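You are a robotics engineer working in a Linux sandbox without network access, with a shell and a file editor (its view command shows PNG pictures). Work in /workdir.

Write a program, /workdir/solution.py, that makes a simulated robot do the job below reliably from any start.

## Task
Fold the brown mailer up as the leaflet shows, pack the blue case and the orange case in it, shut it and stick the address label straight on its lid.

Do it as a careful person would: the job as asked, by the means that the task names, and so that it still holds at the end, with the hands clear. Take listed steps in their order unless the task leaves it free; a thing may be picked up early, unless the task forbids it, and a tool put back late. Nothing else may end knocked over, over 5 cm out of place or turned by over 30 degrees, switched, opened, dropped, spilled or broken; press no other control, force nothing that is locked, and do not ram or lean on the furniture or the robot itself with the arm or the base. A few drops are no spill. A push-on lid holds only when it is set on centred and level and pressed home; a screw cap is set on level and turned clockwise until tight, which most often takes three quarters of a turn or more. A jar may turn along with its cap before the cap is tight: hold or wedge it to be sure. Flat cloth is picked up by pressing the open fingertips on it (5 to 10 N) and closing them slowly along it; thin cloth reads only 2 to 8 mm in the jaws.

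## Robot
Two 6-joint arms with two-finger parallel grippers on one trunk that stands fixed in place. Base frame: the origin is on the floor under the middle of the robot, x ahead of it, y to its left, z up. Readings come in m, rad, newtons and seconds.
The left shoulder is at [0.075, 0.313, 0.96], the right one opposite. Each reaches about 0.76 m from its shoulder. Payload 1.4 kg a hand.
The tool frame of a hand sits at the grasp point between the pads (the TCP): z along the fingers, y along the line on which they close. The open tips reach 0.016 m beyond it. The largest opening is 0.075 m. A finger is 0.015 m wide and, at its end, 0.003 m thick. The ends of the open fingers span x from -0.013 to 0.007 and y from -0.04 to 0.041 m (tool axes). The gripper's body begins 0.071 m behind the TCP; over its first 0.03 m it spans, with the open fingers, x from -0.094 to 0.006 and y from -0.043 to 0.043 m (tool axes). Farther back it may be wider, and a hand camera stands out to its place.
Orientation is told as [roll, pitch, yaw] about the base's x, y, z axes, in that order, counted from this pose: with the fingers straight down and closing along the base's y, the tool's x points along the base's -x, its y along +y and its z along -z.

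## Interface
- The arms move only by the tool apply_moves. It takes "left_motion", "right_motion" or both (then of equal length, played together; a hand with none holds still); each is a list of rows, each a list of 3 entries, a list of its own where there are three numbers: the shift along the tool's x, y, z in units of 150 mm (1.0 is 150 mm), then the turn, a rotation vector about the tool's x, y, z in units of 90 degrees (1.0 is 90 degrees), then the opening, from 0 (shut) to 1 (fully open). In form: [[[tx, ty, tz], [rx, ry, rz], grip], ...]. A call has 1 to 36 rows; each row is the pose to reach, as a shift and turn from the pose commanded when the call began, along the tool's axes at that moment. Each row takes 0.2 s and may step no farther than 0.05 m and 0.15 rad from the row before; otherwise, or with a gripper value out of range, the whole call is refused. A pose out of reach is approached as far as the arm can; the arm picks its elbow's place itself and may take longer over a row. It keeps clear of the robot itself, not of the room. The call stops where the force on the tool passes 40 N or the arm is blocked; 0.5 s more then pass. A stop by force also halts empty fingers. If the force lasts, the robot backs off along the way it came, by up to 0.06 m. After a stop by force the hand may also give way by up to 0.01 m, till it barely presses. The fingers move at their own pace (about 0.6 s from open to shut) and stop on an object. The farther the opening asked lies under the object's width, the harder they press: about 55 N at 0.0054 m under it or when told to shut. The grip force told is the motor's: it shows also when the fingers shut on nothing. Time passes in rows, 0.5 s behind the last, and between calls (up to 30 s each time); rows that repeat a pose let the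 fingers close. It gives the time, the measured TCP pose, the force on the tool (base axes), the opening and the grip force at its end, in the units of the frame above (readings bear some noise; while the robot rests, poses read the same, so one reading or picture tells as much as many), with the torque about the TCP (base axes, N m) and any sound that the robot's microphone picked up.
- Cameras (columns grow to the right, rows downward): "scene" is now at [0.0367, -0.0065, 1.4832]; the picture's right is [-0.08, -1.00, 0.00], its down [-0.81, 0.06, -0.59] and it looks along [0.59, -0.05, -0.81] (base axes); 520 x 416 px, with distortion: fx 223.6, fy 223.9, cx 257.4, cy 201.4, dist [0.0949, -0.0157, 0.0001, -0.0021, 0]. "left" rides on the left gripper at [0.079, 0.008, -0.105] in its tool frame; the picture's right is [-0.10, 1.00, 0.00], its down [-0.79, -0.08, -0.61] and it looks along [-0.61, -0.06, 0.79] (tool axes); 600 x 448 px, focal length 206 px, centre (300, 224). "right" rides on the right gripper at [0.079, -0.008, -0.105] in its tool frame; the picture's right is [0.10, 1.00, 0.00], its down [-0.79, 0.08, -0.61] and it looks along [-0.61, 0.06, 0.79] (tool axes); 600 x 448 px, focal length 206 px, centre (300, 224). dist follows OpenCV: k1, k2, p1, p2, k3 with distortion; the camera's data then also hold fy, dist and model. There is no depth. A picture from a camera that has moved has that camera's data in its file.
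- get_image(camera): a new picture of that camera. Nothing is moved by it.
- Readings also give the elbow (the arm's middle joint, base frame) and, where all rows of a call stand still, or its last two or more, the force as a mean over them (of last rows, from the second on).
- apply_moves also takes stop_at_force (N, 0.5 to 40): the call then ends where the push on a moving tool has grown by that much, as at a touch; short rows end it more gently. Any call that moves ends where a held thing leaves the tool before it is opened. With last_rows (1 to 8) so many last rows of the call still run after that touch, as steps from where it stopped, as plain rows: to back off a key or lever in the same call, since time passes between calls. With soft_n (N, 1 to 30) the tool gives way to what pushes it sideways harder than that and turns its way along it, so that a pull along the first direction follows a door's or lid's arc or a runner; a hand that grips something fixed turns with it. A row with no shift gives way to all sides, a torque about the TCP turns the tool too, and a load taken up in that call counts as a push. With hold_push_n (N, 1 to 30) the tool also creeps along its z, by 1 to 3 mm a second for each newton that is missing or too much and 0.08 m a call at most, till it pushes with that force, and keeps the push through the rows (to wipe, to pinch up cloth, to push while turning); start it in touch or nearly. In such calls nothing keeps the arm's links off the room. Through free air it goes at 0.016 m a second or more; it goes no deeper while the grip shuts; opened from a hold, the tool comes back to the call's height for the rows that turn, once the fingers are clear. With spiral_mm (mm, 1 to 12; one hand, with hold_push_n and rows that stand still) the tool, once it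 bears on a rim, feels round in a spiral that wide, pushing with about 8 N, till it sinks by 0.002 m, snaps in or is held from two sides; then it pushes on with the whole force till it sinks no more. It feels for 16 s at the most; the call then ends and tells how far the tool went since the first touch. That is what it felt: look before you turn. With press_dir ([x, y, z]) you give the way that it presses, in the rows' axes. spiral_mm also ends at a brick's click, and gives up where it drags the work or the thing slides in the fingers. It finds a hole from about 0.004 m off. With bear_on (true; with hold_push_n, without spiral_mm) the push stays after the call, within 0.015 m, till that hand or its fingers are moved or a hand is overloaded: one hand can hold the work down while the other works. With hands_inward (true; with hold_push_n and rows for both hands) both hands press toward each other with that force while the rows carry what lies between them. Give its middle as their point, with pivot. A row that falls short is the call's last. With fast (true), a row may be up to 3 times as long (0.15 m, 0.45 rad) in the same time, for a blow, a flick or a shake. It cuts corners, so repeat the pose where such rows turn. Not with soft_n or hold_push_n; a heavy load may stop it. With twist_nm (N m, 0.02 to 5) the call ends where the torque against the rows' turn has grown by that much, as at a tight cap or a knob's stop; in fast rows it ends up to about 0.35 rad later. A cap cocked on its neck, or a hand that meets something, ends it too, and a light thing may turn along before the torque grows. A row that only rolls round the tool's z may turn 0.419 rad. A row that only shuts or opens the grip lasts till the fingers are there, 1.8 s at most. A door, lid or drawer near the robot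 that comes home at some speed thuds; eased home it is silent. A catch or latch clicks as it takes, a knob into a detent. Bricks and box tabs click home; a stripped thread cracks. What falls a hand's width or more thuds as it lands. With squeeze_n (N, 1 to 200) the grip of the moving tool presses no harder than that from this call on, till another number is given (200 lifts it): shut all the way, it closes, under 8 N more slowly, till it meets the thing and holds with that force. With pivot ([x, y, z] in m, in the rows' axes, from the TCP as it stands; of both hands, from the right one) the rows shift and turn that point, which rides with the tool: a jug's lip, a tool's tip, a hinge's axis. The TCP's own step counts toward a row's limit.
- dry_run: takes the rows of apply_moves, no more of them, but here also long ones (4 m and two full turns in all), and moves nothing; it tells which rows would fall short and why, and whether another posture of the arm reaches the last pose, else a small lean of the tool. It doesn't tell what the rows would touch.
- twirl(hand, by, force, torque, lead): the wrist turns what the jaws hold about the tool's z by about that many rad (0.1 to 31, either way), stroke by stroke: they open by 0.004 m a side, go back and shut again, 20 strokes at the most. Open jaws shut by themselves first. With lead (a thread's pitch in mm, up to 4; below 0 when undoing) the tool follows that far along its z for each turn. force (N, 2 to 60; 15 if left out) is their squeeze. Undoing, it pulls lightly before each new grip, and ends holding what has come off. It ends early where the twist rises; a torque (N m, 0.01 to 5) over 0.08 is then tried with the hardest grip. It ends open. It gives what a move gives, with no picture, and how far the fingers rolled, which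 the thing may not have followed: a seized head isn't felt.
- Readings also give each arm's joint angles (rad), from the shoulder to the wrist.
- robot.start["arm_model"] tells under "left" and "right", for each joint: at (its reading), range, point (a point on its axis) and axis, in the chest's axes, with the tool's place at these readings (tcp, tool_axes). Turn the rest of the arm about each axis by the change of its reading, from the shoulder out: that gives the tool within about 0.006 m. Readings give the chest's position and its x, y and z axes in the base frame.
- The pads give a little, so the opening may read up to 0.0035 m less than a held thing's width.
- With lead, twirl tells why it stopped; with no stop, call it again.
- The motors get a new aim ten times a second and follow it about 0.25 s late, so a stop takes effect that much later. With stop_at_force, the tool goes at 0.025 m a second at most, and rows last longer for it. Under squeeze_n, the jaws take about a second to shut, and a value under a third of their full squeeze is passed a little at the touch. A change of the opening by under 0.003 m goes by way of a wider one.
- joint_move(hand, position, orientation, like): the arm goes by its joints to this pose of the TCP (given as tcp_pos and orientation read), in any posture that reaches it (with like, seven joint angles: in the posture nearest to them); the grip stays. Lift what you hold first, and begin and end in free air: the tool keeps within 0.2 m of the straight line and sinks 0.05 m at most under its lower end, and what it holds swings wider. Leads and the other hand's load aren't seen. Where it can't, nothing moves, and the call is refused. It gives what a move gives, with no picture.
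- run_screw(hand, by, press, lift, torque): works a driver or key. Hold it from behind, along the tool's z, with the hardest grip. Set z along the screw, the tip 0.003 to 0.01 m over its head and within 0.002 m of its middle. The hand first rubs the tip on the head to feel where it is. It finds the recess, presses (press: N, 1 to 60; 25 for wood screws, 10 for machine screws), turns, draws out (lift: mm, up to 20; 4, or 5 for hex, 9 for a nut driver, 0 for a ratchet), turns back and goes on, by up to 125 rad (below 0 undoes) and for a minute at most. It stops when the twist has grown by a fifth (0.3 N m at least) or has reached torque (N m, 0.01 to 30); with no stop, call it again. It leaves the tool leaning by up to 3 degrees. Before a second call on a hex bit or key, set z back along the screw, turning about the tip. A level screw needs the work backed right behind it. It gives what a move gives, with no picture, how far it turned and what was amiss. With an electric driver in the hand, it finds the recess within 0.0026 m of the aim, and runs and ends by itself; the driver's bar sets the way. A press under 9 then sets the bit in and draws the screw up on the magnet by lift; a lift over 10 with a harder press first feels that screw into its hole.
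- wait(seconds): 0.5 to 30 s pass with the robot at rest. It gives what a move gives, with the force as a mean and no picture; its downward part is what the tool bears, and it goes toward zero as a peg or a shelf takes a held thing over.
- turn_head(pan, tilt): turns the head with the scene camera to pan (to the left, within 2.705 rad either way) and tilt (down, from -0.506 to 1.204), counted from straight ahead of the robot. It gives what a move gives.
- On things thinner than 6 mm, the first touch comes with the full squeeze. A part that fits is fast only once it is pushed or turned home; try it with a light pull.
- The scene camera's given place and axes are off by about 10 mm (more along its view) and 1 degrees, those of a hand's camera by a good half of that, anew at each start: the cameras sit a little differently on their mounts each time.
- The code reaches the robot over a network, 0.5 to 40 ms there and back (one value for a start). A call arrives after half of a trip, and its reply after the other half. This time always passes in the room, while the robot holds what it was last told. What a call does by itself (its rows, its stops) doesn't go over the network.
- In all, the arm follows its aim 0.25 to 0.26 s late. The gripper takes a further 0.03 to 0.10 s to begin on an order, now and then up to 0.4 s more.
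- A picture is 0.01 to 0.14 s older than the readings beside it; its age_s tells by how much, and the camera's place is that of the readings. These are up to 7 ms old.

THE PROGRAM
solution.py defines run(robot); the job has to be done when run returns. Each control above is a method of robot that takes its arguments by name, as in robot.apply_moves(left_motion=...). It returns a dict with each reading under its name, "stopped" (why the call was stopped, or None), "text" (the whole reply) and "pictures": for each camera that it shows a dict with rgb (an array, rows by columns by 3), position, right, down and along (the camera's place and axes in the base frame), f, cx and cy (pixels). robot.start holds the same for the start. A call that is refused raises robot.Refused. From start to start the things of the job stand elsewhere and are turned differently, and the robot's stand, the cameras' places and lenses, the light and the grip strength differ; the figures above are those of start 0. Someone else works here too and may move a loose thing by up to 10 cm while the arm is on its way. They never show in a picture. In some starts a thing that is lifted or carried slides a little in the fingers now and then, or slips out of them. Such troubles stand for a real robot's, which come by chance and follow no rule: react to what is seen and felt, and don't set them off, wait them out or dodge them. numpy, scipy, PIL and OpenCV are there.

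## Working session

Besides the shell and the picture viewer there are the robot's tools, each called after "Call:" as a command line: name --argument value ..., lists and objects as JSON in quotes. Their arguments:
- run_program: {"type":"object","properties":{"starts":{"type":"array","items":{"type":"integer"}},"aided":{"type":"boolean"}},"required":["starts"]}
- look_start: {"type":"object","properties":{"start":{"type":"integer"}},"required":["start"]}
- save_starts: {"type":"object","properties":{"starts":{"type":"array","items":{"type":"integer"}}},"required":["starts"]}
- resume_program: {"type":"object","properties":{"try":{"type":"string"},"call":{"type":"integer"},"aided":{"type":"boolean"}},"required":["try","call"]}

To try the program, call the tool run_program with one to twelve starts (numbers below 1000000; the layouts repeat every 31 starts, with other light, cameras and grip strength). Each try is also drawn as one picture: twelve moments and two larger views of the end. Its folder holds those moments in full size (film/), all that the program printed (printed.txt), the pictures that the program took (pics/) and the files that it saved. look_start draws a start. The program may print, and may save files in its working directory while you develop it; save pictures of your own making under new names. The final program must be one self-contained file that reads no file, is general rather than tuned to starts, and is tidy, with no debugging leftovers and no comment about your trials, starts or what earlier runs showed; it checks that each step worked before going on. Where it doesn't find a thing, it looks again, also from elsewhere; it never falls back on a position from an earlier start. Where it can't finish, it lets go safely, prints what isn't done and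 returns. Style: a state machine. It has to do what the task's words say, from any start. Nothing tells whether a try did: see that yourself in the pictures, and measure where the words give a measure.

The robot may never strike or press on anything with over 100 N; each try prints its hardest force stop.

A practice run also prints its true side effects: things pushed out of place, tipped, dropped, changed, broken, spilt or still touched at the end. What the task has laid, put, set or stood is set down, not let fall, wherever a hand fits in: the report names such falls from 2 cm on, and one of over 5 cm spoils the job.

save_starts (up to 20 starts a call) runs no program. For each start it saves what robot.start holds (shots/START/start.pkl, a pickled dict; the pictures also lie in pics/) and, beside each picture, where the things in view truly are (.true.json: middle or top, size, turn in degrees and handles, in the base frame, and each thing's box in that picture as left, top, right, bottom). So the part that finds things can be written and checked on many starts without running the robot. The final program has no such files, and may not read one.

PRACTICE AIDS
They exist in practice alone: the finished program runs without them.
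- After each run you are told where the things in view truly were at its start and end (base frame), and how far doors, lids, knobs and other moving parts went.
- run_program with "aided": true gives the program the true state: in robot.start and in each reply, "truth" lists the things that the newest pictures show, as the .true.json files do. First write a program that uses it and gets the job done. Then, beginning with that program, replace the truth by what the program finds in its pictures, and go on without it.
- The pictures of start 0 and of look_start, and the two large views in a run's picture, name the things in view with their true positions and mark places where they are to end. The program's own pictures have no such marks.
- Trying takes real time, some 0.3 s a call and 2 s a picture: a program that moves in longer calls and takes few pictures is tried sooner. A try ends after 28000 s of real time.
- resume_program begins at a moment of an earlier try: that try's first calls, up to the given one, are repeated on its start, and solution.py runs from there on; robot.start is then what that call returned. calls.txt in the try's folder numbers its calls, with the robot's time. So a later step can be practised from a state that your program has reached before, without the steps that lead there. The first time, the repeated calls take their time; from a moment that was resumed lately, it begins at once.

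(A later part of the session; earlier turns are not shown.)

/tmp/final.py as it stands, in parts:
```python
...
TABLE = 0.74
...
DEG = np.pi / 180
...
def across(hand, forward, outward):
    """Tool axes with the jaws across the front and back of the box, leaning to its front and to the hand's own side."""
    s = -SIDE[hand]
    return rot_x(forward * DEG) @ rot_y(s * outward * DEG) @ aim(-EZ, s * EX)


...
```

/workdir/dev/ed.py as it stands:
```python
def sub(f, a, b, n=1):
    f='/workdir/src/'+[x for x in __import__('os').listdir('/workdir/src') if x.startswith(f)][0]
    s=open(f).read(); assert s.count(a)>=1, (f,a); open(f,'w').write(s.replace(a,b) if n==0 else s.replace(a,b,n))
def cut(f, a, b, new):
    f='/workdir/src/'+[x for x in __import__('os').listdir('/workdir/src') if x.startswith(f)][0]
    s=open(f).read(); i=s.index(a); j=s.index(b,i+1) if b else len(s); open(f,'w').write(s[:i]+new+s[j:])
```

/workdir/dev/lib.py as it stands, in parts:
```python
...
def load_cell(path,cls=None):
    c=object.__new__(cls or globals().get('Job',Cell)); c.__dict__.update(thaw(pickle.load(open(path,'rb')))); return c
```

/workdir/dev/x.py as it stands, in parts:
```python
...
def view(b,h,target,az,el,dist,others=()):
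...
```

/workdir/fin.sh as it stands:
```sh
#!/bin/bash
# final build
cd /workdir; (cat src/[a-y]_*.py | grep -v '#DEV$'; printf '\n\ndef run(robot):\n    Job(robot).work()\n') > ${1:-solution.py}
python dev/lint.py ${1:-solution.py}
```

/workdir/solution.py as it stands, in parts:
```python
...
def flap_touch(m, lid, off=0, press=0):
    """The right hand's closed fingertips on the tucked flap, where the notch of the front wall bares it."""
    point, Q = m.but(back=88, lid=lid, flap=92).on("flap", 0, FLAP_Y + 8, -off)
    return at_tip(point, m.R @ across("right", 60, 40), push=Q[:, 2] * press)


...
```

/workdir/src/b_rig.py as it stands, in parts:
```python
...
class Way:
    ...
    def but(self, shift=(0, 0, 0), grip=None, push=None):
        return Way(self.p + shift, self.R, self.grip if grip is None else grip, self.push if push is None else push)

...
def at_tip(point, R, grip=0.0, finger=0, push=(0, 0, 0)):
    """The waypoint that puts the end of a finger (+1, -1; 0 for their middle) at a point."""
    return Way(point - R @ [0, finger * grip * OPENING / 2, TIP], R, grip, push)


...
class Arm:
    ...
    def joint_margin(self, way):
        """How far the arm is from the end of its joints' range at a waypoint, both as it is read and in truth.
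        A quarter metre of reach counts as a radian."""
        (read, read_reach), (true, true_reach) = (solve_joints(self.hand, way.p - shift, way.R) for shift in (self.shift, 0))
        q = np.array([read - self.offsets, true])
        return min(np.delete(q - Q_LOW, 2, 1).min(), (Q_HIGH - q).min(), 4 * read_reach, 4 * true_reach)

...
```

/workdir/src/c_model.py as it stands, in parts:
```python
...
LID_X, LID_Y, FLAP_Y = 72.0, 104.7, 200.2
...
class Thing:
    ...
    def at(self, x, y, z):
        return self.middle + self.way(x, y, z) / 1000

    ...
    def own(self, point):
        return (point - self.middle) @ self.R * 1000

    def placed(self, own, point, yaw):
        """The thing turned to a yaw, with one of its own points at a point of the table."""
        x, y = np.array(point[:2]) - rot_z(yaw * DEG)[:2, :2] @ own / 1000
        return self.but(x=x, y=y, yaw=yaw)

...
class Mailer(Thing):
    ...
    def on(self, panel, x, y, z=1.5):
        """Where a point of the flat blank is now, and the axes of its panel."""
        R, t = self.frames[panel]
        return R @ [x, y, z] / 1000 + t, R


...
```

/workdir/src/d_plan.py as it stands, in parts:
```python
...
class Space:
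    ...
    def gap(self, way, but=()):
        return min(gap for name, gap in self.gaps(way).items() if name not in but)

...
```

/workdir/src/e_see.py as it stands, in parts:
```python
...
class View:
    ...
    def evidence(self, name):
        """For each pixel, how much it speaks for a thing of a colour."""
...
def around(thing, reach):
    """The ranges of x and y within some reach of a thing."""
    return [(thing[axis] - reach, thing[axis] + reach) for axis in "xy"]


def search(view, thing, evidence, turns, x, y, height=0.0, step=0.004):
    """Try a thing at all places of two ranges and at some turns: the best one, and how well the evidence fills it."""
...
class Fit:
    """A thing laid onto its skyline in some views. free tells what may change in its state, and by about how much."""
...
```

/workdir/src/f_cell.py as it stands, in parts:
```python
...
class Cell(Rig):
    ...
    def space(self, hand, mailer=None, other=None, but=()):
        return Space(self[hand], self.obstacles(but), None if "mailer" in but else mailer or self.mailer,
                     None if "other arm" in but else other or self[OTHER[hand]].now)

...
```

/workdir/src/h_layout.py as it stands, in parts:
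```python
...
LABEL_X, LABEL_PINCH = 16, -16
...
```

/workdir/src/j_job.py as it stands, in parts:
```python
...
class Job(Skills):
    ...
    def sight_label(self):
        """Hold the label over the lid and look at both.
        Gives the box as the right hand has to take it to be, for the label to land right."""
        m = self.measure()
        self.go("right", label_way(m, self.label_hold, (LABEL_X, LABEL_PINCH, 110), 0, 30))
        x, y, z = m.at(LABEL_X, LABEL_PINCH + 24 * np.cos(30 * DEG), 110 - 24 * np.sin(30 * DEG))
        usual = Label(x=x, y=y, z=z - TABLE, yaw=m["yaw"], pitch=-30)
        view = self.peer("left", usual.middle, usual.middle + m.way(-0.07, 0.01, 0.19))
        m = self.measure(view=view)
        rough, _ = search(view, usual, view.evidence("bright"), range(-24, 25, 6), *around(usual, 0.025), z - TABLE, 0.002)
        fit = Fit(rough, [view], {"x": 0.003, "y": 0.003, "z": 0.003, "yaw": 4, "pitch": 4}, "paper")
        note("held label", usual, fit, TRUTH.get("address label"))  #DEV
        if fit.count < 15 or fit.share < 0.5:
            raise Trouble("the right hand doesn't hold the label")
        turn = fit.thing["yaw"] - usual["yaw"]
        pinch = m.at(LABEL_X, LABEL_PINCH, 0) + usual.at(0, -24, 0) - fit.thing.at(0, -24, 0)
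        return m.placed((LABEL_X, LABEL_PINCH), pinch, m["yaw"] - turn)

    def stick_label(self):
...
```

```bash
cd /workdir; python3 - <<'E'
exec(open('/workdir/dev/ed.py').read())
sub('j','''        rough, _ = search(view, usual, view.evidence("bright"), range(-24, 25, 6), *around(usual, 0.025), z - TABLE, 0.002)
        fit = Fit(rough, [view], {"x": 0.003, "y": 0.003, "z": 0.003, "yaw": 4, "pitch": 4}, "paper")
''','''        held, _ = search(view, usual, view.evidence("bright"), range(-24, 25, 6), *around(usual, 0.025), z - TABLE, 0.002)
        for _ in range(4):
            fit = Fit(held, [view], {"x": 0.004, "y": 0.004, "z": 0.005, "yaw": 8, "pitch": 4}, "paper")
            held = fit.thing
''')
sub('j','''        turn = fit.thing["yaw"] - usual["yaw"]
        pinch = m.at(LABEL_X, LABEL_PINCH, 0) + usual.at(0, -24, 0) - fit.thing.at(0, -24, 0)
        return m.placed((LABEL_X, LABEL_PINCH), pinch, m["yaw"] - turn)
''','''        pinch = m.at(LABEL_X, LABEL_PINCH, 0) + usual.at(0, -24, 0) - held.at(0, -24, 0)
        return m.placed((LABEL_X, LABEL_PINCH), pinch, m["yaw"] + usual["yaw"] - held["yaw"])
''')
E
ls runs/119_start58/*.pkl runs/12[012]_start58/*.pkl | tr '\n' ' '; echo; for r in 119 120 121 122; do for d in runs/${r}_start*; do echo "== $d"; tail -14 $d/log.txt | cut -c1-230; done; done; sed -n 1,35p src/i_skills.py; grep -n "def across" -A8 src/g_poses.py
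```

```text
runs/119_start58/at_bend_flap.pkl runs/119_start58/at_check_lid-482.pkl runs/119_start58/at_check_lid-494.pkl runs/119_start58/at_check_lid.pkl runs/119_start58/at_clear_cases-129.pkl runs/119_start58/at_clear_cases-64.pkl runs/119_start58/at_clear_cases.pkl runs/119_start58/at_crease_back.pkl runs/119_start58/at_fold_ears-261.pkl runs/119_start58/at_fold_ears.pkl runs/119_start58/at_fold_wings.pkl runs/119_start58/at_lift_side-285.pkl runs/119_start58/at_lift_side.pkl runs/119_start58/at_look_round.pkl runs/119_start58/at_pack.pkl runs/119_start58/at_pinch_side-135.pkl runs/119_start58/at_pinch_side.pkl runs/119_start58/at_place_box.pkl runs/119_start58/at_press_lid-486.pkl runs/119_start58/at_press_lid.pkl runs/119_start58/at_raise_floor.pkl runs/119_start58/at_review_blank-125.pkl runs/119_start58/at_review_blank.pkl runs/119_start58/at_roll_side-292.pkl runs/119_start58/at_roll_side.pkl runs/119_start58/at_seat_side-301.pkl runs/119_start58/at_seat_side.pkl runs/119_start58/at_slide_blank-134.pkl runs/119_start58/at_slide_blank.pkl runs/119_start58/at_smooth_label.pkl runs/119_start58/at_stand_front.pkl runs/119_start58/at_stick_label.pkl runs/119_start58/at_swap_hands.pkl runs/119_start58/at_take_front.pkl runs/119_start58/at_take_label.pkl runs/119_start58/at_tuck_lid.pkl runs/119_start58/fit_28.pkl runs/119_start58/fit_32.pkl runs/119_start58/fit_38.pkl runs/119_start58/fit_39.pkl runs/119_start58/fit_40.pkl runs/119_start58/fit_41.pkl runs/119_start58/fit_42.pkl runs/119_start58/fit_43.pkl runs/119_start58/fit_44.pkl runs/119_start58/fit_45.pkl runs/119_start58/fit_46.pkl runs/119_start58/fit_47.pkl runs/119_start58/fit_48.pkl runs/119_start58/fit_53.pkl runs/119_start58/fit_54.pkl runs/119_start58/fit_55.pkl runs/119_start58/fit_56.pkl runs/119_start58/fit_57.pkl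 runs/119_start58/fit_58.pkl runs/119_start58/fit_59.pkl runs/119_start58/fit_60.pkl runs/119_start58/fit_61.pkl runs/119_start58/fit_62.pkl runs/119_start58/fit_63.pkl runs/119_start58/fit_64.pkl runs/119_start58/fit_65.pkl runs/119_start58/fit_70.pkl runs/119_start58/fit_71.pkl runs/119_start58/fit_75.pkl runs/119_start58/fit_76.pkl runs/119_start58/fit_78.pkl runs/119_start58/fit_79.pkl runs/119_start58/fit_80.pkl runs/119_start58/fit_81.pkl runs/119_start58/fit_82.pkl runs/119_start58/fit_83.pkl runs/119_start58/fit_84.pkl runs/119_start58/fit_85.pkl runs/119_start58/fit_86.pkl runs/119_start58/fit_87.pkl runs/119_start58/fit_88.pkl runs/119_start58/fit_89.pkl runs/119_start58/fit_92.pkl runs/119_start58/fit_93.pkl runs/119_start58/fit_94.pkl runs/119_start58/fit_95.pkl runs/119_start58/fit_96.pkl runs/119_start58/fit_97.pkl runs/119_start58/fit_98.pkl runs/119_start58/fit_99.pkl runs/119_start58/views.pkl runs/120_start58/at_check_lid-453.pkl runs/120_start58/at_check_lid-469.pkl runs/120_start58/at_check_lid-481.pkl runs/120_start58/at_check_lid-493.pkl runs/120_start58/at_check_lid-507.pkl runs/120_start58/at_check_lid-519.pkl runs/120_start58/at_check_lid-531.pkl runs/120_start58/at_check_lid-551.pkl runs/120_start58/at_check_lid-563.pkl runs/120_start58/at_check_lid-575.pkl runs/120_start58/at_check_lid.pkl runs/120_start58/at_open_lid-497.pkl runs/120_start58/at_open_lid-535.pkl runs/120_start58/at_open_lid-579.pkl runs/120_start58/at_open_lid.pkl runs/120_start58/at_press_lid-473.pkl runs/120_start58/at_press_lid-485.pkl runs/120_start58/at_press_lid-511.pkl runs/120_start58/at_press_lid-523.pkl runs/120_start58/at_press_lid-555.pkl runs/120_start58/at_press_lid-567.pkl runs/120_start58/at_press_lid.pkl runs/120_start58/at_review_box-502.pkl runs/120_start58/at_review_box-546.pkl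 runs/120_start58/at_review_box.pkl runs/120_start58/fit_0.pkl runs/120_start58/fit_1.pkl runs/120_start58/fit_10.pkl runs/120_start58/fit_11.pkl runs/120_start58/fit_12.pkl runs/120_start58/fit_13.pkl runs/120_start58/fit_14.pkl runs/120_start58/fit_15.pkl runs/120_start58/fit_16.pkl runs/120_start58/fit_17.pkl runs/120_start58/fit_18.pkl runs/120_start58/fit_19.pkl runs/120_start58/fit_2.pkl runs/120_start58/fit_20.pkl runs/120_start58/fit_21.pkl runs/120_start58/fit_22.pkl runs/120_start58/fit_23.pkl runs/120_start58/fit_24.pkl runs/120_start58/fit_25.pkl runs/120_start58/fit_26.pkl runs/120_start58/fit_27.pkl runs/120_start58/fit_28.pkl runs/120_start58/fit_3.pkl runs/120_start58/fit_4.pkl runs/120_start58/fit_5.pkl runs/120_start58/fit_6.pkl runs/120_start58/fit_7.pkl runs/120_start58/fit_8.pkl runs/120_start58/fit_9.pkl runs/120_start58/views.pkl runs/122_start58/at_check_lid-461.pkl runs/122_start58/at_check_lid-473.pkl runs/122_start58/at_check_lid-485.pkl runs/122_start58/at_check_lid-504.pkl runs/122_start58/at_check_lid-516.pkl runs/122_start58/at_check_lid.pkl runs/122_start58/at_open_lid-489.pkl runs/122_start58/at_open_lid.pkl runs/122_start58/at_press_lid-477.pkl runs/122_start58/at_press_lid-508.pkl runs/122_start58/at_press_lid.pkl runs/122_start58/at_review_box-499.pkl runs/122_start58/at_review_box.pkl runs/122_start58/at_take_label.pkl runs/122_start58/fit_0.pkl runs/122_start58/fit_1.pkl runs/122_start58/fit_10.pkl runs/122_start58/fit_11.pkl runs/122_start58/fit_12.pkl runs/122_start58/fit_13.pkl runs/122_start58/fit_14.pkl runs/122_start58/fit_15.pkl runs/122_start58/fit_2.pkl runs/122_start58/fit_3.pkl runs/122_start58/fit_4.pkl runs/122_start58/fit_5.pkl runs/122_start58/fit_6.pkl runs/122_start58/fit_7.pkl runs/122_start58/fit_8.pkl runs/122_start58/fit_9.pkl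 runs/122_start58/views.pkl 
== runs/119_start35
 868   .smooth_lab l(32 21 56) lag(-2 -6 -2) g0.1  | m 2 0 -0 -0d
 870   .smooth_lab l(34 21 65) lag(0 -7 -7) g0.1  | m 2 0 -0 -0d
 873   .smooth_lab l(32 -26 55) lag(-2 -6 -3) g0.1  | m 2 0 -0 -0d
 874   .smooth_lab l(33 -25 67) lag(-0 -5 -5) g0.1  | m 2 0 -0 -0d
 877   .smooth_lab l(1 -25 55) lag(-2 -5 -3) g0.1  | m 2 0 -0 -0d
 878   .smooth_lab l(1 -25 68) lag(-2 -5 -4) g0.1  | m 2 0 -0 -0d
 879   .ease l(2 -25 68) lag(-1 -6 -4) g0.1  | m 2 0 -0 -0d
 880   .lift_off l(3 -23 100) lag(0 -3 -2) g0.1  | m 2 0 -0 -0d
 883 true label [18.9  1.8 55. ] turn 0.000 tilt 3 [0.794, 0.798]
 883 STATE check_lid #481 at <x 432 y 68 yaw -77 plate 0 front 88 z 0 roll 0 pitch 0 back 90 lid 90 flap 90> back 91 flap 88 front 82 lbe 89 lfe 90 li 96 lo 90 lt 84 lw 97 lid 91 rbe 89 rfe 90 ri 96 ro 90 rt 83 rw 98 cpu 75
 883   fit n374/0.79 m 3 -1 -0 -0d back 92(91)
 883 peer room 30
 889   fit n211/0.65 m -0 4 -3 2d z 3() back 89(91) lid 90(91) flap 90(88)
 894 DONE back 91 flap 88 front 82 lbe 89 lfe 90 li 96 lo 90 lt 84 lw 97 lid 91 rbe 89 rfe 90 ri 96 ro 90 rt 83 rw 98
== runs/119_start39
 882   .smooth_lab l(32 29 57) lag(-3 -1 -1) g0.2  | m 0 1 -0 0d
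 884   .smooth_lab l(35 30 68) lag(-0 0 -4) g0.2  | m 0 1 -0 0d
 887   .smooth_lab l(36 -18 56) lag(-2 0 -2) g0.2  | m 0 1 -0 0d
 888   .smooth_lab l(39 -18 68) lag(1 0 -4) g0.2  | m 0 1 -0 0d
 891   .smooth_lab l(5 -20 56) lag(-3 0 -2) g0.2  | m 0 1 -0 0d
 892   .smooth_lab l(8 -19 67) lag(-1 1 -5) g0.2  | m 0 1 -0 0d
 893   .ease l(8 -19 67) lag(-1 1 -5) g0.2  | m 0 1 -0 0d
 893   .lift_off l(8 -20 98) lag(-0 -0 -4) g0.2  | m 0 1 -0 0d
 898 true label [22.1  3.3 55. ] turn 4.000 tilt 3 [0.794, 0.798]
 898 STATE check_lid #494 at <x 464 y 71 yaw -72 plate 0 front 88 z 0 roll 0 pitch 0 back 90 lid 90 flap 90> back 91 flap 88 front 82 lbe 89 lfe 90 li 97 lo 90 lt 82 lw 96 lid 91 rbe 89 rfe 90 ri 99 ro 90 rt 80 rw 99 cpu 81
 898   fit n346/0.77 m 2 -2 -0 1d back 91(91)
 898 peer room 30
 902   fit n201/0.92 m 6 5 -2 0d z 2() back 89(91) lid 90(91) flap 90(88)
 907 DONE back 91 flap 88 front 82 lbe 89 lfe 90 li 97 lo 90 lt 82 lw 96 lid 91 rbe 89 rfe 90 ri 99 ro 90 rt 80 rw 99
== runs/119_start41
 846   .smooth_lab l(38 25 57) lag(-0 -7 -1) g0.0  | m -0 4 -0 0d
 848   .smooth_lab l(40 29 74) lag(3 -4 2) g0.0  | m -0 4 -0 0d
 851   .smooth_lab l(37 -21 55) lag(-0 -6 -3) g0.0  | m -0 4 -0 0d
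 852   .smooth_lab l(39 -21 68) lag(1 -6 -4) g0.0  | m -0 4 -0 0d
 854   .smooth_lab l(7 -20 55) lag(-1 -5 -3) g0.0  | m -0 4 -0 0d
 856   .smooth_lab l(7 -21 69) lag(-1 -6 -3) g0.0  | m -0 4 -0 0d
 856   .ease l(7 -21 69) lag(-0 -6 -3) g0.0  | m -0 4 -0 0d
 857   .lift_off l(9 -21 100) lag(1 -6 -2) g0.0  | m -0 4 -0 0d
 861 true label [23.4  7.4 55. ] turn 1.000 tilt 3 [0.794, 0.798]
 861 STATE check_lid #467 at <x 477 y 62 yaw -81 plate 0 front 88 z 0 roll 0 pitch 0 back 90 lid 90 flap 90> back 91 flap 88 front 82 lbe 89 lfe 90 li 96 lo 90 lt 83 lw 99 lid 91 rbe 89 rfe 90 ri 99 ro 90 rt 80 rw 100 cpu 92
 861   fit n298/0.75 m 1 2 -0 -0d back 92(91)
 861 peer room 30
 865   fit n213/0.67 m 1 7 0 2d z -1() back 91(91) lid 88(91) flap 90(88)
 869 DONE back 91 flap 88 front 82 lbe 89 lfe 90 li 96 lo 90 lt 83 lw 99 lid 91 rbe 89 rfe 90 ri 99 ro 90 rt 80 rw 100
== runs/119_start44
 857   .smooth_lab l(31 23 58) lag(-3 -5 -0) g0.1  | m -6 -2 -0 1d
 858   .smooth_lab l(34 26 73) lag(1 -1 1) g0.1  | m -6 -2 -0 1d
 861   .smooth_lab l(28 -29 56) lag(-5 -9 -2) g0.1  | m -6 -2 -0 1d
 863   .smooth_lab l(34 -22 73) lag(1 -1 1) g0.1  | m -6 -2 -0 1d
 865   .smooth_lab l(-1 -23 56) lag(-4 -3 -2) g0.1  | m -6 -2 -0 1d
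 867   .smooth_lab l(3 -20 73) lag(-0 0 1) g0.1  | m -6 -2 -0 1d
 867   .ease l(3 -20 73) lag(-0 0 1) g0.1  | m -6 -2 -0 1d
 868   .lift_off l(2 -20 104) lag(-1 0 2) g0.1  | m -6 -2 -0 1d
 872 true label [19.3  1.7 55. ] turn -1.000 tilt 3 [0.794, 0.798]
 872 STATE check_lid #480 at <x 470 y 80 yaw -84 plate 0 front 88 z 0 roll 0 pitch 0 back 90 lid 90 flap 90> back 91 flap 88 front 82 lbe 89 lfe 90 li 97 lo 90 lt 83 lw 92 lid 91 rbe 89 rfe 90 ri 98 ro 90 rt 81 rw 100 cpu 71
 872   fit n312/0.85 m -7 -4 -0 1d back 91(91)
 872 peer room 30
 875   fit n211/0.91 m -6 4 0 1d z -1() back 89(91) lid 90(91) flap 90(88)
 879 DONE back 91 flap 88 front 82 lbe 89 lfe 90 li 97 lo 90 lt 83 lw 92 lid 91 rbe 89 rfe 90 ri 98 ro 90 rt 81 rw 100
== runs/119_start46
 758   .smooth_lab l(31 27 58) lag(-2 -0 -0) g0.2  | m -6 17 -0 1d
 760   .smooth_lab l(34 26 70) lag(1 -1 -2) g0.2  | m -6 17 -0 1d
 762   .smooth_lab l(30 -22 56) lag(-2 -1 -2) g0.2  | m -6 17 -0 1d
 764   .smooth_lab l(33 -21 71) lag(0 0 -1) g0.2  | m -6 17 -0 1d
 766   .smooth_lab l(-2 -20 56) lag(-4 0 -2) g0.2  | m -6 17 -0 1d
 768   .smooth_lab l(2 -20 72) lag(-0 1 0) g0.2  | m -6 17 -0 1d
 768   .ease l(2 -20 72) lag(-0 1 0) g0.2  | m -6 17 -0 1d
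 769   .lift_off l(2 -19 103) lag(-0 2 1) g0.2  | m -6 17 -0 1d
 773 true label [ 19.3 -12.2  55. ] turn -1.000 tilt 3 [0.794, 0.798]
 773 STATE check_lid #425 at <x 465 y 65 yaw -82 plate 0 front 88 z 0 roll 0 pitch 0 back 90 lid 90 flap 90> back 91 flap 88 front 82 lbe 89 lfe 90 li 95 lo 90 lt 84 lw 99 lid 91 rbe 89 rfe 90 ri 98 ro 90 rt 81 rw 92 cpu 56
 773   fit n389/0.84 m -6 14 -0 2d back 92(91)
 773 peer room 30
 777   fit n176/0.77 m -6 7 1 2d z -1() back 90(91) lid 89(91) flap 90(88)
 780 DONE back 91 flap 88 front 82 lbe 89 lfe 90 li 95 lo 90 lt 84 lw 99 lid 91 rbe 89 rfe 90 ri 98 ro 90 rt 81 rw 92
== runs/119_start48
 902   .smooth_lab l(30 24 56) lag(-1 -4 -2) g0.0  | m 7 6 -0 0d
 903   .smooth_lab l(32 24 68) lag(0 -4 -4) g0.0  | m 7 6 -0 0d
 906   .smooth_lab l(29 -24 54) lag(-1 -5 -4) g0.0  | m 7 6 -0 0d
 908   .smooth_lab l(29 -24 66) lag(-1 -5 -6) g0.0  | m 7 6 -0 0d
 910   .smooth_lab l(-2 -23 54) lag(-2 -4 -4) g0.0  | m 7 6 -0 0d
 911   .smooth_lab l(-1 -24 66) lag(-1 -5 -6) g0.0  | m 7 6 -0 0d
 912   .ease l(-1 -24 66) lag(-2 -4 -6) g0.0  | m 7 6 -0 0d
 913   .lift_off l(-0 -24 98) lag(-0 -5 -4) g0.0  | m 7 6 -0 0d
 917 true label [15.4  2.1 55. ] turn -1.000 tilt 3 [0.794, 0.798]
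 917 STATE check_lid #489 at <x 476 y 67 yaw -83 plate 0 front 88 z 0 roll 0 pitch 0 back 90 lid 90 flap 90> back 91 flap 88 front 81 lbe 89 lfe 90 li 98 lo 90 lt 81 lw 100 lid 91 rbe 89 rfe 90 ri 100 ro 90 rt 79 rw 100 cpu 82
 917   fit n366/0.83 m 7 0 -0 -0d back 93(91)
 917 peer room 30
 920   fit n208/0.82 m 3 3 2 0d z -2() back 92(91) lid 90(91) flap 90(88)
 924 DONE back 91 flap 88 front 81 lbe 89 lfe 90 li 98 lo 90 lt 81 lw 100 lid 91 rbe 89 rfe 90 ri 100 ro 90 rt 79 rw 100
== runs/119_start50
 903   .smooth_lab l(33 24 56) lag(-1 -2 -2) g0.0  | m 1 2 -0 -0d
 904   .smooth_lab l(35 26 73) lag(2 -0 1) g0.0  | m 1 2 -0 -0d
 908   .smooth_lab l(30 -24 55) lag(-2 -2 -3) g0.0  | m 1 2 -0 -0d
 909   .smooth_lab l(34 -21 72) lag(1 0 -0) g0.0  | m 1 2 -0 -0d
 911   .smooth_lab l(1 -22 55) lag(-2 -1 -3) g0.0  | m 1 2 -0 -0d
 913   .smooth_lab l(3 -21 71) lag(0 0 -1) g0.0  | m 1 2 -0 -0d
 913   .ease l(3 -22 71) lag(0 -0 -1) g0.0  | m 1 2 -0 -0d
 914   .lift_off l(2 -22 102) lag(-0 -0 -0) g0.0  | m 1 2 -0 -0d
 918 true label [19.2  0.3 55. ] turn 0.000 tilt 3 [0.794, 0.798]
 918 STATE check_lid #495 at <x 453 y 61 yaw -82 plate 0 front 88 z 0 roll 0 pitch 0 back 90 lid 90 flap 90> back 91 flap 88 front 81 lbe 89 lfe 90 li 100 lo 90 lt 79 lw 100 lid 91 rbe 89 rfe 90 ri 101 ro 90 rt 78 rw 100 cpu 87
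 918   fit n334/0.86 m 3 -1 -0 -0d back 92(91)
 918 peer room 30
 922   fit n212/0.84 m 1 2 1 0d z -1() back 92(91) lid 88(91) flap 90(88)
 925 DONE back 91 flap 88 front 81 lbe 89 lfe 90 li 100 lo 90 lt 79 lw 100 lid 91 rbe 89 rfe 90 ri 101 ro 90 rt 78 rw 100
== runs/119_start51
 815   .smooth_lab l(33 24 58) lag(-1 -5 -0) g0.0  | m 1 -0 -0 0d
 817   .smooth_lab l(35 24 71) lag(1 -4 -1) g0.0  | m 1 -0 -0 0d
 820   .smooth_lab l(32 -23 56) lag(-1 -3 -2) g0.0  | m 1 -0 -0 0d
 821   .smooth_lab l(34 -23 68) lag(1 -3 -4) g0.0  | m 1 -0 -0 0d
 824   .smooth_lab l(1 -23 57) lag(-3 -4 -1) g0.0  | m 1 -0 -0 0d
 825   .smooth_lab l(3 -23 69) lag(-0 -3 -3) g0.0  | m 1 -0 -0 0d
 826   .ease l(3 -23 69) lag(-0 -3 -3) g0.0  | m 1 -0 -0 0d
 826   .lift_off l(3 -22 100) lag(-1 -2 -2) g0.0  | m 1 -0 -0 0d
 830 true label [19.7  3.  55. ] turn 0.000 tilt 3 [0.794, 0.798]
 830 STATE check_lid #440 at <x 461 y 65 yaw -81 plate 0 front 88 z 0 roll 0 pitch 0 back 90 lid 90 flap 90> back 91 flap 88 front 82 lbe 89 lfe 90 li 97 lo 90 lt 82 lw 99 lid 91 rbe 89 rfe 90 ri 100 ro 90 rt 79 rw 92 cpu 69
 830   fit n345/0.79 m 2 -2 -0 0d back 92(91)
 830 peer room 30
 834   fit n230/0.84 m 0 -1 0 0d z -0() back 92(91) lid 88(91) flap 90(88)
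 838 DONE back 91 flap 88 front 82 lbe 89 lfe 90 li 97 lo 90 lt 82 lw 99 lid 91 rbe 89 rfe 90 ri 100 ro 90 rt 79 rw 92
== runs/119_start54
 817   .smooth_lab l(32 28 57) lag(-1 -2 -1) g0.0  | m 1 2 -0 0d
 818   .smooth_lab l(34 29 72) lag(1 -1 0) g0.0  | m 1 2 -0 0d
 821   .smooth_lab l(31 -19 55) lag(-2 -1 -3) g0.0  | m 1 2 -0 0d
 823   .smooth_lab l(35 -19 69) lag(2 -1 -3) g0.0  | m 1 2 -0 0d
 825   .smooth_lab l(2 -20 55) lag(-1 -2 -3) g0.0  | m 1 2 -0 0d
 827   .smooth_lab l(4 -18 73) lag(0 0 1) g0.0  | m 1 2 -0 0d
 827   .ease l(4 -18 73) lag(0 0 1) g0.0  | m 1 2 -0 0d
 828   .lift_off l(5 -16 105) lag(1 2 3) g0.0  | m 1 2 -0 0d
 832 true label [18.9  4.1 55. ] turn 1.000 tilt 3 [0.794, 0.798]
 832 STATE check_lid #446 at <x 462 y 66 yaw -81 plate 0 front 88 z 0 roll 0 pitch 0 back 90 lid 90 flap 90> back 91 flap 88 front 82 lbe 89 lfe 90 li 95 lo 90 lt 84 lw 100 lid 91 rbe 89 rfe 89 ri 101 ro 90 rt 78 rw 100 cpu 85
 832   fit n335/0.79 m 2 -1 -0 -0d back 92(91)
 832 peer room 30
 836   fit n214/0.84 m -0 2 2 -0d z -2() back 91(91) lid 88(91) flap 90(88)
 839 DONE back 91 flap 88 front 82 lbe 89 lfe 90 li 95 lo 90 lt 84 lw 100 lid 91 rbe 89 rfe 89 ri 101 ro 90 rt 78 rw 100
== runs/119_start58
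 884   fit n277/0.81 m 0 10 -0 3d back 92(91)
 884 peer room 30
 889   fit n156/0.70 m 3 3 -5 1d z 5() back 93(91) lid 78(83) flap 83(94)
 894 STATE press_lid #486 at <x 461 y 80 yaw -78 plate 0 front 88 z 0 roll 0 pitch 0 back 93 lid 78 flap 83> back 91 flap 94 front 82 lbe 89 lfe 90 li 97 lo 90 lt 82 lw 98 lid 83 rbe 89 rfe 90 ri 100 ro 90 rt 79 rw 92 cpu 73
 900   .meet_lid r(49 -31 59) lag(4 -4 -11) g0.0 flap 89 lid 90 | m 3 -2 -0 -1d
 902   .press_lid r(52 -30 55) lag(7 -11 -2) g0.0  | m 3 -2 -0 -1d
 904   .press_lid r(48 -34 55) lag(3 -7 -1) g0.0  | m 3 -2 -0 -1d
 915   .ease r(48 -31 57) lag(3 -5 1) g0.0  | m 3 -2 -0 -1d
 916   .lift_off r(45 -27 105) lag(0 -0 -1) g0.0 flap 96 lid 78 | m 2 -1 -0 -1d
 921 STATE check_lid #494 at <x 461 y 80 yaw -78 plate 0 front 88 z 0 roll 0 pitch 0 back 90 lid 90 flap 90> back 91 flap 96 front 82 lbe 89 lfe 90 li 97 lo 90 lt 82 lw 98 lid 78 rbe 89 rfe 90 ri 100 ro 90 rt 79 rw 92 cpu 73
 921   fit n298/0.82 m 2 -1 -0 -0d back 92(91)
 921 peer room 30
 926   fit n153/0.65 m 4 4 -7 -3d z 7() back 93(91) lid 90(78) flap 90(96)
 931 DONE back 91 flap 96 front 82 lbe 89 lfe 90 li 97 lo 90 lt 82 lw 98 lid 78 rbe 89 rfe 90 ri 100 ro 90 rt 79 rw 92
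== runs/119_start59
 936   .withdraw l(-42 -52 145) lag(4 -1 4) g43.6 flap 62 lid 9 | m -1 -47 -0 6d
 941   fit n250/0.54 m -7 -56 -0 0d back 85(91) lid 40(9) flap 74(62)
 941 TROUBLE Trouble("the mailer doesn't look as it should") [('review_box', 2494), ('measure', 1563)] back 91 flap 62 front 81 lbe 89 lfe 90 li 100 lo 90 lt 79 lw 98 lid 9 rbe 89 rfe 89 ri 100 ro 90 rt 80 rw 100
 941 STATE review_box #520 at <x 500 y 12 yaw -72 plate 0 front 82 z 0 roll 0 pitch 0 back 86 lid 48 flap 80> back 91 flap 62 front 81 lbe 89 lfe 90 li 100 lo 90 lt 79 lw 98 lid 9 rbe 89 rfe 89 ri 100 ro 90 rt 80 rw 100 cpu 98
 941   fit n255/0.54 m -7 -55 -0 -0d back 85(91) lid 41(9) flap 69(62)
 941 TROUBLE Trouble("the mailer doesn't look as it should") [('review_box', 2494), ('measure', 1563)] back 91 flap 62 front 81 lbe 89 lfe 90 li 100 lo 90 lt 79 lw 98 lid 9 rbe 89 rfe 89 ri 100 ro 90 rt 80 rw 100
 941 STATE review_box #521 at <x 500 y 12 yaw -72 plate 0 front 82 z 0 roll 0 pitch 0 back 86 lid 48 flap 80> back 91 flap 62 front 81 lbe 89 lfe 90 li 100 lo 90 lt 79 lw 98 lid 9 rbe 89 rfe 89 ri 100 ro 90 rt 80 rw 100 cpu 98
 941   fit n250/0.54 m -7 -55 -0 0d back 85(91) lid 41(9) flap 74(62)
 941 TROUBLE Trouble("the mailer doesn't look as it should") [('review_box', 2494), ('measure', 1563)] back 91 flap 62 front 81 lbe 89 lfe 90 li 100 lo 90 lt 79 lw 98 lid 9 rbe 89 rfe 89 ri 100 ro 90 rt 80 rw 100
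 941 STATE review_box #522 at <x 500 y 12 yaw -72 plate 0 front 82 z 0 roll 0 pitch 0 back 86 lid 48 flap 80> back 91 flap 62 front 81 lbe 89 lfe 90 li 100 lo 90 lt 79 lw 98 lid 9 rbe 89 rfe 89 ri 100 ro 90 rt 80 rw 100 cpu 99
 941   fit n258/0.54 m -7 -55 -0 -0d back 84(91) lid 42(9) flap 69(62)
 941 TROUBLE Trouble("the mailer doesn't look as it should") [('review_box', 2494), ('measure', 1563)] back 91 flap 62 front 81 lbe 89 lfe 90 li 100 lo 90 lt 79 lw 98 lid 9 rbe 89 rfe 89 ri 100 ro 90 rt 80 rw 100
 941 GAVE UP
 941 DONE back 91 flap 62 front 81 lbe 89 lfe 90 li 100 lo 90 lt 79 lw 98 lid 9 rbe 89 rfe 89 ri 100 ro 90 rt 80 rw 100
== runs/119_start60
 887   .smooth_lab l(33 28 60) lag(0 -2 2) g0.0  | m -2 3 -0 2d
 889   .smooth_lab l(36 27 73) lag(3 -3 1) g0.0  | m -2 3 -0 2d
 892   .smooth_lab l(33 -20 58) lag(-1 -2 -0) g0.0  | m -2 3 -0 2d
 893   .smooth_lab l(36 -21 70) lag(2 -3 -2) g0.0  | m -2 3 -0 2d
 896   .smooth_lab l(3 -22 57) lag(-0 -4 -1) g0.0  | m -2 3 -0 2d
 897   .smooth_lab l(5 -21 70) lag(2 -2 -2) g0.0  | m -2 3 -0 2d
 898   .ease l(5 -20 71) lag(1 -2 -1) g0.0  | m -2 3 -0 2d
 898   .lift_off l(6 -20 102) lag(3 -2 -0) g0.0  | m -2 3 -0 2d
 902 true label [19.6  1.3 55. ] turn 0.000 tilt 3 [0.794, 0.799]
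 902 STATE check_lid #501 at <x 469 y 61 yaw -81 plate 0 front 88 z 0 roll 0 pitch 0 back 90 lid 90 flap 90> back 91 flap 88 front 81 lbe 89 lfe 90 li 98 lo 90 lt 82 lw 98 lid 91 rbe 89 rfe 90 ri 101 ro 90 rt 78 rw 93 cpu 67
 902   fit n318/0.80 m -2 -1 -0 2d back 92(91)
 902 peer room 30
 906   fit n217/0.84 m -2 -2 -1 -1d z 1() back 92(91) lid 87(91) flap 90(88)
 910 DONE back 91 flap 88 front 81 lbe 89 lfe 90 li 98 lo 90 lt 82 lw 98 lid 91 rbe 89 rfe 90 ri 101 ro 90 rt 78 rw 93
== runs/120_start58
1168 peer room 30
1171   fit n170/0.72 m -1 2 -0 -0d z 0() back 92(91) lid 77(82) flap 91(94)
1171 gaping 10.7 slit 5.0
1175 STATE open_lid #579 at <x 485 y 73 yaw -80 plate 0 front 82 z 0 roll 0 pitch 0 back 92 lid 77 flap 91> back 91 flap 94 front 82 lbe 89 lfe 90 li 98 lo 90 lt 81 lw 98 lid 82 rbe 89 rfe 90 ri 100 ro 90 rt 79 rw 92 cpu 13
1181   .press_on l(-85 -33 58) lag(-5 -3 -0) g0.2  | m 4 1 -0 -2d
1181 press 9 [-2.8  1.8 14. ]
1188   fit n175/0.95 m 1 -1 -0 -0d back 92(91) lid 77(81) flap 91(94)
1189   .hold_flap r(-6 -57 50) lag(-0 -2 -3) g72.2  | m 1 -1 -0 -0d
1192   .shut r(-5 -26 135) lag(1 -1 -0) g0.0  | m 1 -1 -0 -0d
1192 TROUBLE Trouble('the right hand missed the tuck flap') [('open_lid', 2502), ('hold_flap', 2360)] back 91 flap 94 front 82 lbe 89 lfe 90 li 98 lo 90 lt 81 lw 98 lid 81 rbe 89 rfe 90 ri 100 ro 90 rt 79 rw 92
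1194   .withdraw l(-124 -61 99) lag(-1 -4 -2) g0.2  | m 1 -1 -0 -0d
1200   .withdraw r(37 -66 155) lag(-1 -3 -2) g0.0  | m 1 -1 -0 -0d
1205 GAVE UP
1205 DONE back 91 flap 94 front 82 lbe 89 lfe 90 li 98 lo 90 lt 81 lw 98 lid 81 rbe 89 rfe 90 ri 100 ro 90 rt 79 rw 92
== runs/121_start59
1006   .take_side l(-78 -20 10) lag(2 -5 -4) g33.9  | m -1 20 -0 -14d
1007   .shut l(-78 -19 11) lag(2 -4 -3) g0.1  | m -1 20 -0 -14d
1007 TROUBLE Trouble("the left hand didn't get hold of the side wall") [('fetch_box', 2526), ('take_side', 1730)] back 90 flap 5 front 82 lbe 89 lfe 89 li 100 lo 90 lt 79 lw 98 rbe 89 rfe 90 ri 100 ro 90 rt 79 rw 100
1007 STATE review_box #559 at <x 568 y 3 yaw -97 plate 0 front 82 z 0 roll 0 pitch 0 back 86 lid 5 flap 10> back 90 flap 5 front 82 lbe 89 lfe 89 li 100 lo 90 lt 79 lw 98 rbe 89 rfe 90 ri 100 ro 90 rt 79 rw 100 cpu 7
1009   .withdraw l(-76 -66 50) lag(3 -2 -0) g0.1  | m -1 20 -0 -14d
1014   fit n368/0.86 m -4 -7 -0 -0d back 88(90) lid 6(0) flap -1(5)
1014 STATE fetch_box #562 at <x 593 y -5 yaw -111 plate 0 front 82 z 0 roll 0 pitch 0 back 88 lid 6 flap -1> back 90 flap 5 front 82 lbe 89 lfe 89 li 100 lo 90 lt 79 lw 98 rbe 89 rfe 90 ri 100 ro 90 rt 79 rw 100 cpu 7
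1019   fit n258/0.89 m -4 -7 -0 0d back 90(90) lid 6(0) flap -8(5)
1020   .take_side l(-76 -21 12) lag(4 -6 -2) g33.9  | m 6 20 -0 -10d
1022   .shut l(-76 -19 10) lag(4 -4 -4) g0.2  | m 6 20 -0 -10d
1022 TROUBLE Trouble("the left hand didn't get hold of the side wall") [('fetch_box', 2526), ('take_side', 1730)] back 90 flap 5 front 82 lbe 89 lfe 89 li 100 lo 90 lt 79 lw 98 rbe 89 rfe 89 ri 100 ro 90 rt 79 rw 100
1023   .withdraw l(-74 -65 49) lag(3 -1 -1) g0.2  | m 6 20 -0 -10d
1028 GAVE UP
1028 DONE back 90 flap 5 front 82 lbe 89 lfe 89 li 100 lo 90 lt 79 lw 98 rbe 89 rfe 89 ri 100 ro 90 rt 79 rw 100
== runs/122_start58
 969 gaping 5.9 slit 1.5
 975 STATE press_lid #508 at <x 491 y 81 yaw -74 plate 0 front 82 z 0 roll 0 pitch 0 back 93 lid 81 flap 90> back 91 flap 93 front 82 lfe 90 li 98 lo 90 lt 81 lw 98 lid 84 rfe 90 ri 100 ro 90 rt 79 rw 92 cpu 7
 981   .meet_lid r(46 -32 55) lag(1 -4 -10) g0.0 flap 88 lid 91 | m 3 -2 -0 -0d
 983   .press_lid r(49 -31 54) lag(4 -12 -3) g0.0  | m 3 -2 -0 -0d
 984   .press_lid r(46 -34 54) lag(1 -7 -2) g0.0  | m 3 -2 -0 -0d
 996   .ease r(47 -23 62) lag(2 4 5) g0.0 flap 91 lid 87 | m 3 -2 -0 -0d
 997   .lift_off r(47 -27 102) lag(2 -0 -4) g0.0  | m 3 -2 -0 -0d
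1002 STATE check_lid #516 at <x 491 y 81 yaw -74 plate 0 front 82 z 0 roll 0 pitch 0 back 91 lid 90 flap 90> back 91 flap 91 front 82 lfe 90 li 98 lo 90 lt 81 lw 98 lid 87 rfe 90 ri 100 ro 90 rt 79 rw 92 cpu 7
1002   fit n339/0.81 m 3 -2 -0 -0d back 92(91)
1002 peer room 30
1006   fit n193/0.96 m -0 2 -3 0d z 3() back 94(91) lid 90(87) flap 90(91)
1006 gaping 0.0 slit 0.0
1011 STATE take_label #520 at <x 491 y 81 yaw -74 plate 0 front 82 z 0 roll 0 pitch 0 back 91 lid 90 flap 90> back 91 flap 91 front 82 lfe 90 li 98 lo 90 lt 81 lw 98 lid 87 rfe 90 ri 100 ro 90 rt 79 rw 92 cpu 8
1011 HALT


# ---------------------------------------------------------------- small skills that the steps share

class Moved(Trouble):
    """A thing isn't where it was a moment ago."""


def apart(a, b):
    """About how far the rim of a thing is from where it was."""
    return np.linalg.norm(a.middle - b.middle) + 0.1 * abs(wrap(a["yaw"] - b["yaw"], 360)) * DEG


class Skills(Layout):
    def fold(self, changes=None, **more):
        self.mailer = self.mailer.but(changes, **more)

    def measure(self, free=None, guesses=(), view=None):
        """Lay the mailer as it is believed to be onto a new picture, and keep the result if it fits.
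        guesses holds, for each part that is in doubt, a list of the folds that it may have."""
        for view in [view] if view else self.views(self.mailer.middle):
            fit = fit_mailer(self.mailer, view, LOOSE | (free or {}), guesses)
            dev_fit(self, fit, free, [view])  #DEV
            if fit.share >= 0.55 and fit.count >= 25:
                self.mailer = fit.thing
                return self.mailer
        raise Trouble("the mailer doesn't look as it should")

    def confirm(self, free=None):
        """Make sure that the mailer has stayed in its place while the hands came near."""
        before = self.mailer
        if apart(self.measure(free), before) > 0.012:
            raise Moved("the mailer has been moved")
        return self.mailer

20:def across(hand, forward, outward):
21-    """Tool axes with the jaws across the front and back of the box, leaning to its front and to the hand's own side."""
22-    s = -SIDE[hand]
23-    return rot_x(forward * DEG) @ rot_y(s * outward * DEG) @ aim(-EZ, s * EX)
24-
25-
26-def astride(hand, outward, forward):
27-    """Tool axes with the jaws across a side wall, leaning to the hand's own side and to the front."""
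28-    return rot_y(-SIDE[hand] * outward * DEG) @ rot_x(forward * DEG) @ aim(-EZ, -EY)
```

```bash
cd /workdir; awk '/STATE open_lid/{f=1} f' runs/122_start58/log.txt | head -14 | cut -c1-200; cat > /tmp/p.py <<'E'
exec(open('/workdir/dev/lib.py').read())
c=load_cell('/workdir/runs/122_start58/at_open_lid.pkl')
m=c.mailer; print(m)
rest = at_tip(m.at(-80, -30, 58), m.R @ across("left", 25, 38))
sp=c.space('right',other=rest)
for fw in (30,40,50,60,70):
    print(fw,[ '%d:%.0f/%.0f'%(o,1e3*min(sp.gap(at_tip(m.but(back=88,lid=a,flap=92).on("flap",0,FLAP_Y+8,-30)[0],m.R@across('right',fw,o))) for a in (80,38)), min(c['right'].joint_margin(at_tip(m.but(back=88,lid=a,flap=92).on("flap",0,FLAP_Y+8,0)[0],m.R@across('right',fw,o))) for a in (80,38))/DEG) for o in (20,30,40,50,60,70)])
print(FLAP_Y, LID_Y)
for a in (85,80,70,60,50,38):
    p,Q=m.but(back=88,lid=a,flap=92).on("flap",0,FLAP_Y+8,0); print(a,m.own(p).round(), (Q[:,2]@m.R).round(2))
E
python3 /tmp/p.py; grep -n "notch\|NOTCH" src/*.py | head
```

```text
 802 STATE open_lid #445 at <x 472 y 85 yaw -75 plate 0 front 88 z 0 roll 0 pitch 0 back 92 lid 86 flap 90> back 91 flap 92 front 82 lfe 90 li 97 lo 90 lt 82 lw 98 lid 86 rfe 90 ri 100 ro 90 rt 79 rw 
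 808   .press_on l(-78 -26 62) lag(2 4 4) g0.2  | m 8 2 -0 -2d
 808 press 9 [-3.3  0.5 13.6]
 817   .open_lid r(6 -50 39) lag(6 -4 -13) g0.2  | m 8 6 -0 0d
 822   .open_lid r(7 -15 114) lag(7 -3 -16) g0.2  | m 8 6 -0 0d
 823   .open_lid r(-1 -33 148) lag(-1 -3 -6) g0.2  | m 8 6 -0 0d
 825   fit n121/0.86 m 1 -1 -0 1d back 92(91) lid 50(85) flap 70(92)
 827   .hold_flap r(-5 -44 93) lag(1 0 -7) g72.7  | m 1 -1 -0 1d
 829   .shut r(-6 -9 140) lag(0 1 -6) g9.5  | m 1 -1 -0 1d
 830   .shut r(-6 -10 139) lag(0 1 -6) g0.0  | m 1 -1 -0 1d
 830 TROUBLE Trouble('the right hand missed the tuck flap') [('open_lid', 2525), ('hold_flap', 2376)] back 91 flap 92 front 82 lfe 90 li 98 lo 90 lt 81 lw 98 lid 85 rfe 90 ri 100 ro 90 rt 79 rw 92
 830 STATE review_box #456 at <x 481 y 80 yaw -76 plate 0 front 88 z 0 roll 0 pitch 0 back 92 lid 28 flap 30> back 91 flap 92 front 82 lfe 90 li 98 lo 90 lt 81 lw 98 lid 85 rfe 90 ri 100 ro 90 rt 79 r
 832   .withdraw l(-119 -55 104) lag(1 -1 0) g0.2  | m 1 -1 -0 1d
 838   .withdraw r(35 -47 157) lag(-1 -0 -5) g0.0  | m 1 -1 -0 1d
<__main__.Mailer object at 0x7f75fce79bd0>
30 ['20:-4/21', '30:15/26', '40:25/29', '50:24/32', '60:23/33', '70:19/28']
40 ['20:2/30', '30:19/34', '40:25/37', '50:24/39', '60:23/39', '70:23/30']
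50 ['20:13/37', '30:26/41', '40:25/44', '50:24/39', '60:23/34', '70:23/29']
60 ['20:10/42', '30:6/34', '40:13/28', '50:20/23', '60:24/20', '70:23/18']
70 ['20:-21/23', '30:-13/16', '40:-5/11', '50:12/8', '60:12/7', '70:10/7']
200.2 104.7
85 [ -0. -46.  61.] [-0.   1.  -0.1]
80 [  0. -45.  69.] [ 0.   1.  -0.2]
70 [ -0. -41.  86.] [ 0.   0.9 -0.3]
60 [  0. -35. 101.] [ 0.   0.9 -0.5]
50 [  0. -26. 116.] [ 0.   0.8 -0.6]
38 [  0. -12. 130.] [-0.   0.6 -0.8]
src/g_poses.py:140:    """The right hand's closed fingertips on the tucked flap, where the notch of the front wall bares it."""
```

```bash
cd /workdir; python3 - <<'E'
exec(open('/workdir/dev/ed.py').read())
sub('g','m.R @ across("right", 60, 40), push','m.R @ across("right", 42, 45), push')
E
cp -r src src_bak_0350; ./fin.sh; wc solution.py; head -30 solution.py; tail -12 solution.py; grep -n -i "dev\b\|note(\|truth\|open(" solution.py
```

```text
2686 lines; 0 over 140; 0 over 130; longest 130
  2685  16829 134792 solution.py
"""Fold a mailer up, pack two cases in it, shut it and stick the address label on its lid.

The job is a state machine (Job). It keeps a model of the mailer with all its folds, lays that onto pictures to check
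each step, and goes to a reviewing state when a step has failed.
"""
import re
from collections import Counter
from contextlib import suppress
from functools import cached_property, partial

import cv2
import numpy as np
from scipy.ndimage import gaussian_filter1d
from scipy.optimize import least_squares
from scipy.sparse.csgraph import dijkstra
from scipy.spatial.transform import Rotation

# ---------------------------------------------------------------- geometry

TABLE = 0.74
HANDS = ("left", "right")
SIDE = {"left": 1, "right": -1}
OTHER = {"left": "right", "right": "left"}
DOWN = np.diag([-1.0, 1.0, -1.0])
EX, EY, EZ = np.eye(3)
DEG = np.pi / 180


def rot_x(a):
    c, s = np.cos(a), np.sin(a)
        self.withdraw("left")
        if not self.parked("right"):
            self.lift_off("right", 0.04)
            self.go("right", PARK["right"].but(grip=self["right"].goal.grip))
        with suppress(Trouble):
            self.find_label(self.look())
            return "take_label"
        return "smooth_label" if self["right"].goal.grip else "stick_label"


def run(robot):
    Job(robot).work()
226:        """How far the arm is from the end of its joints' range at a waypoint, both as it is read and in truth.
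```

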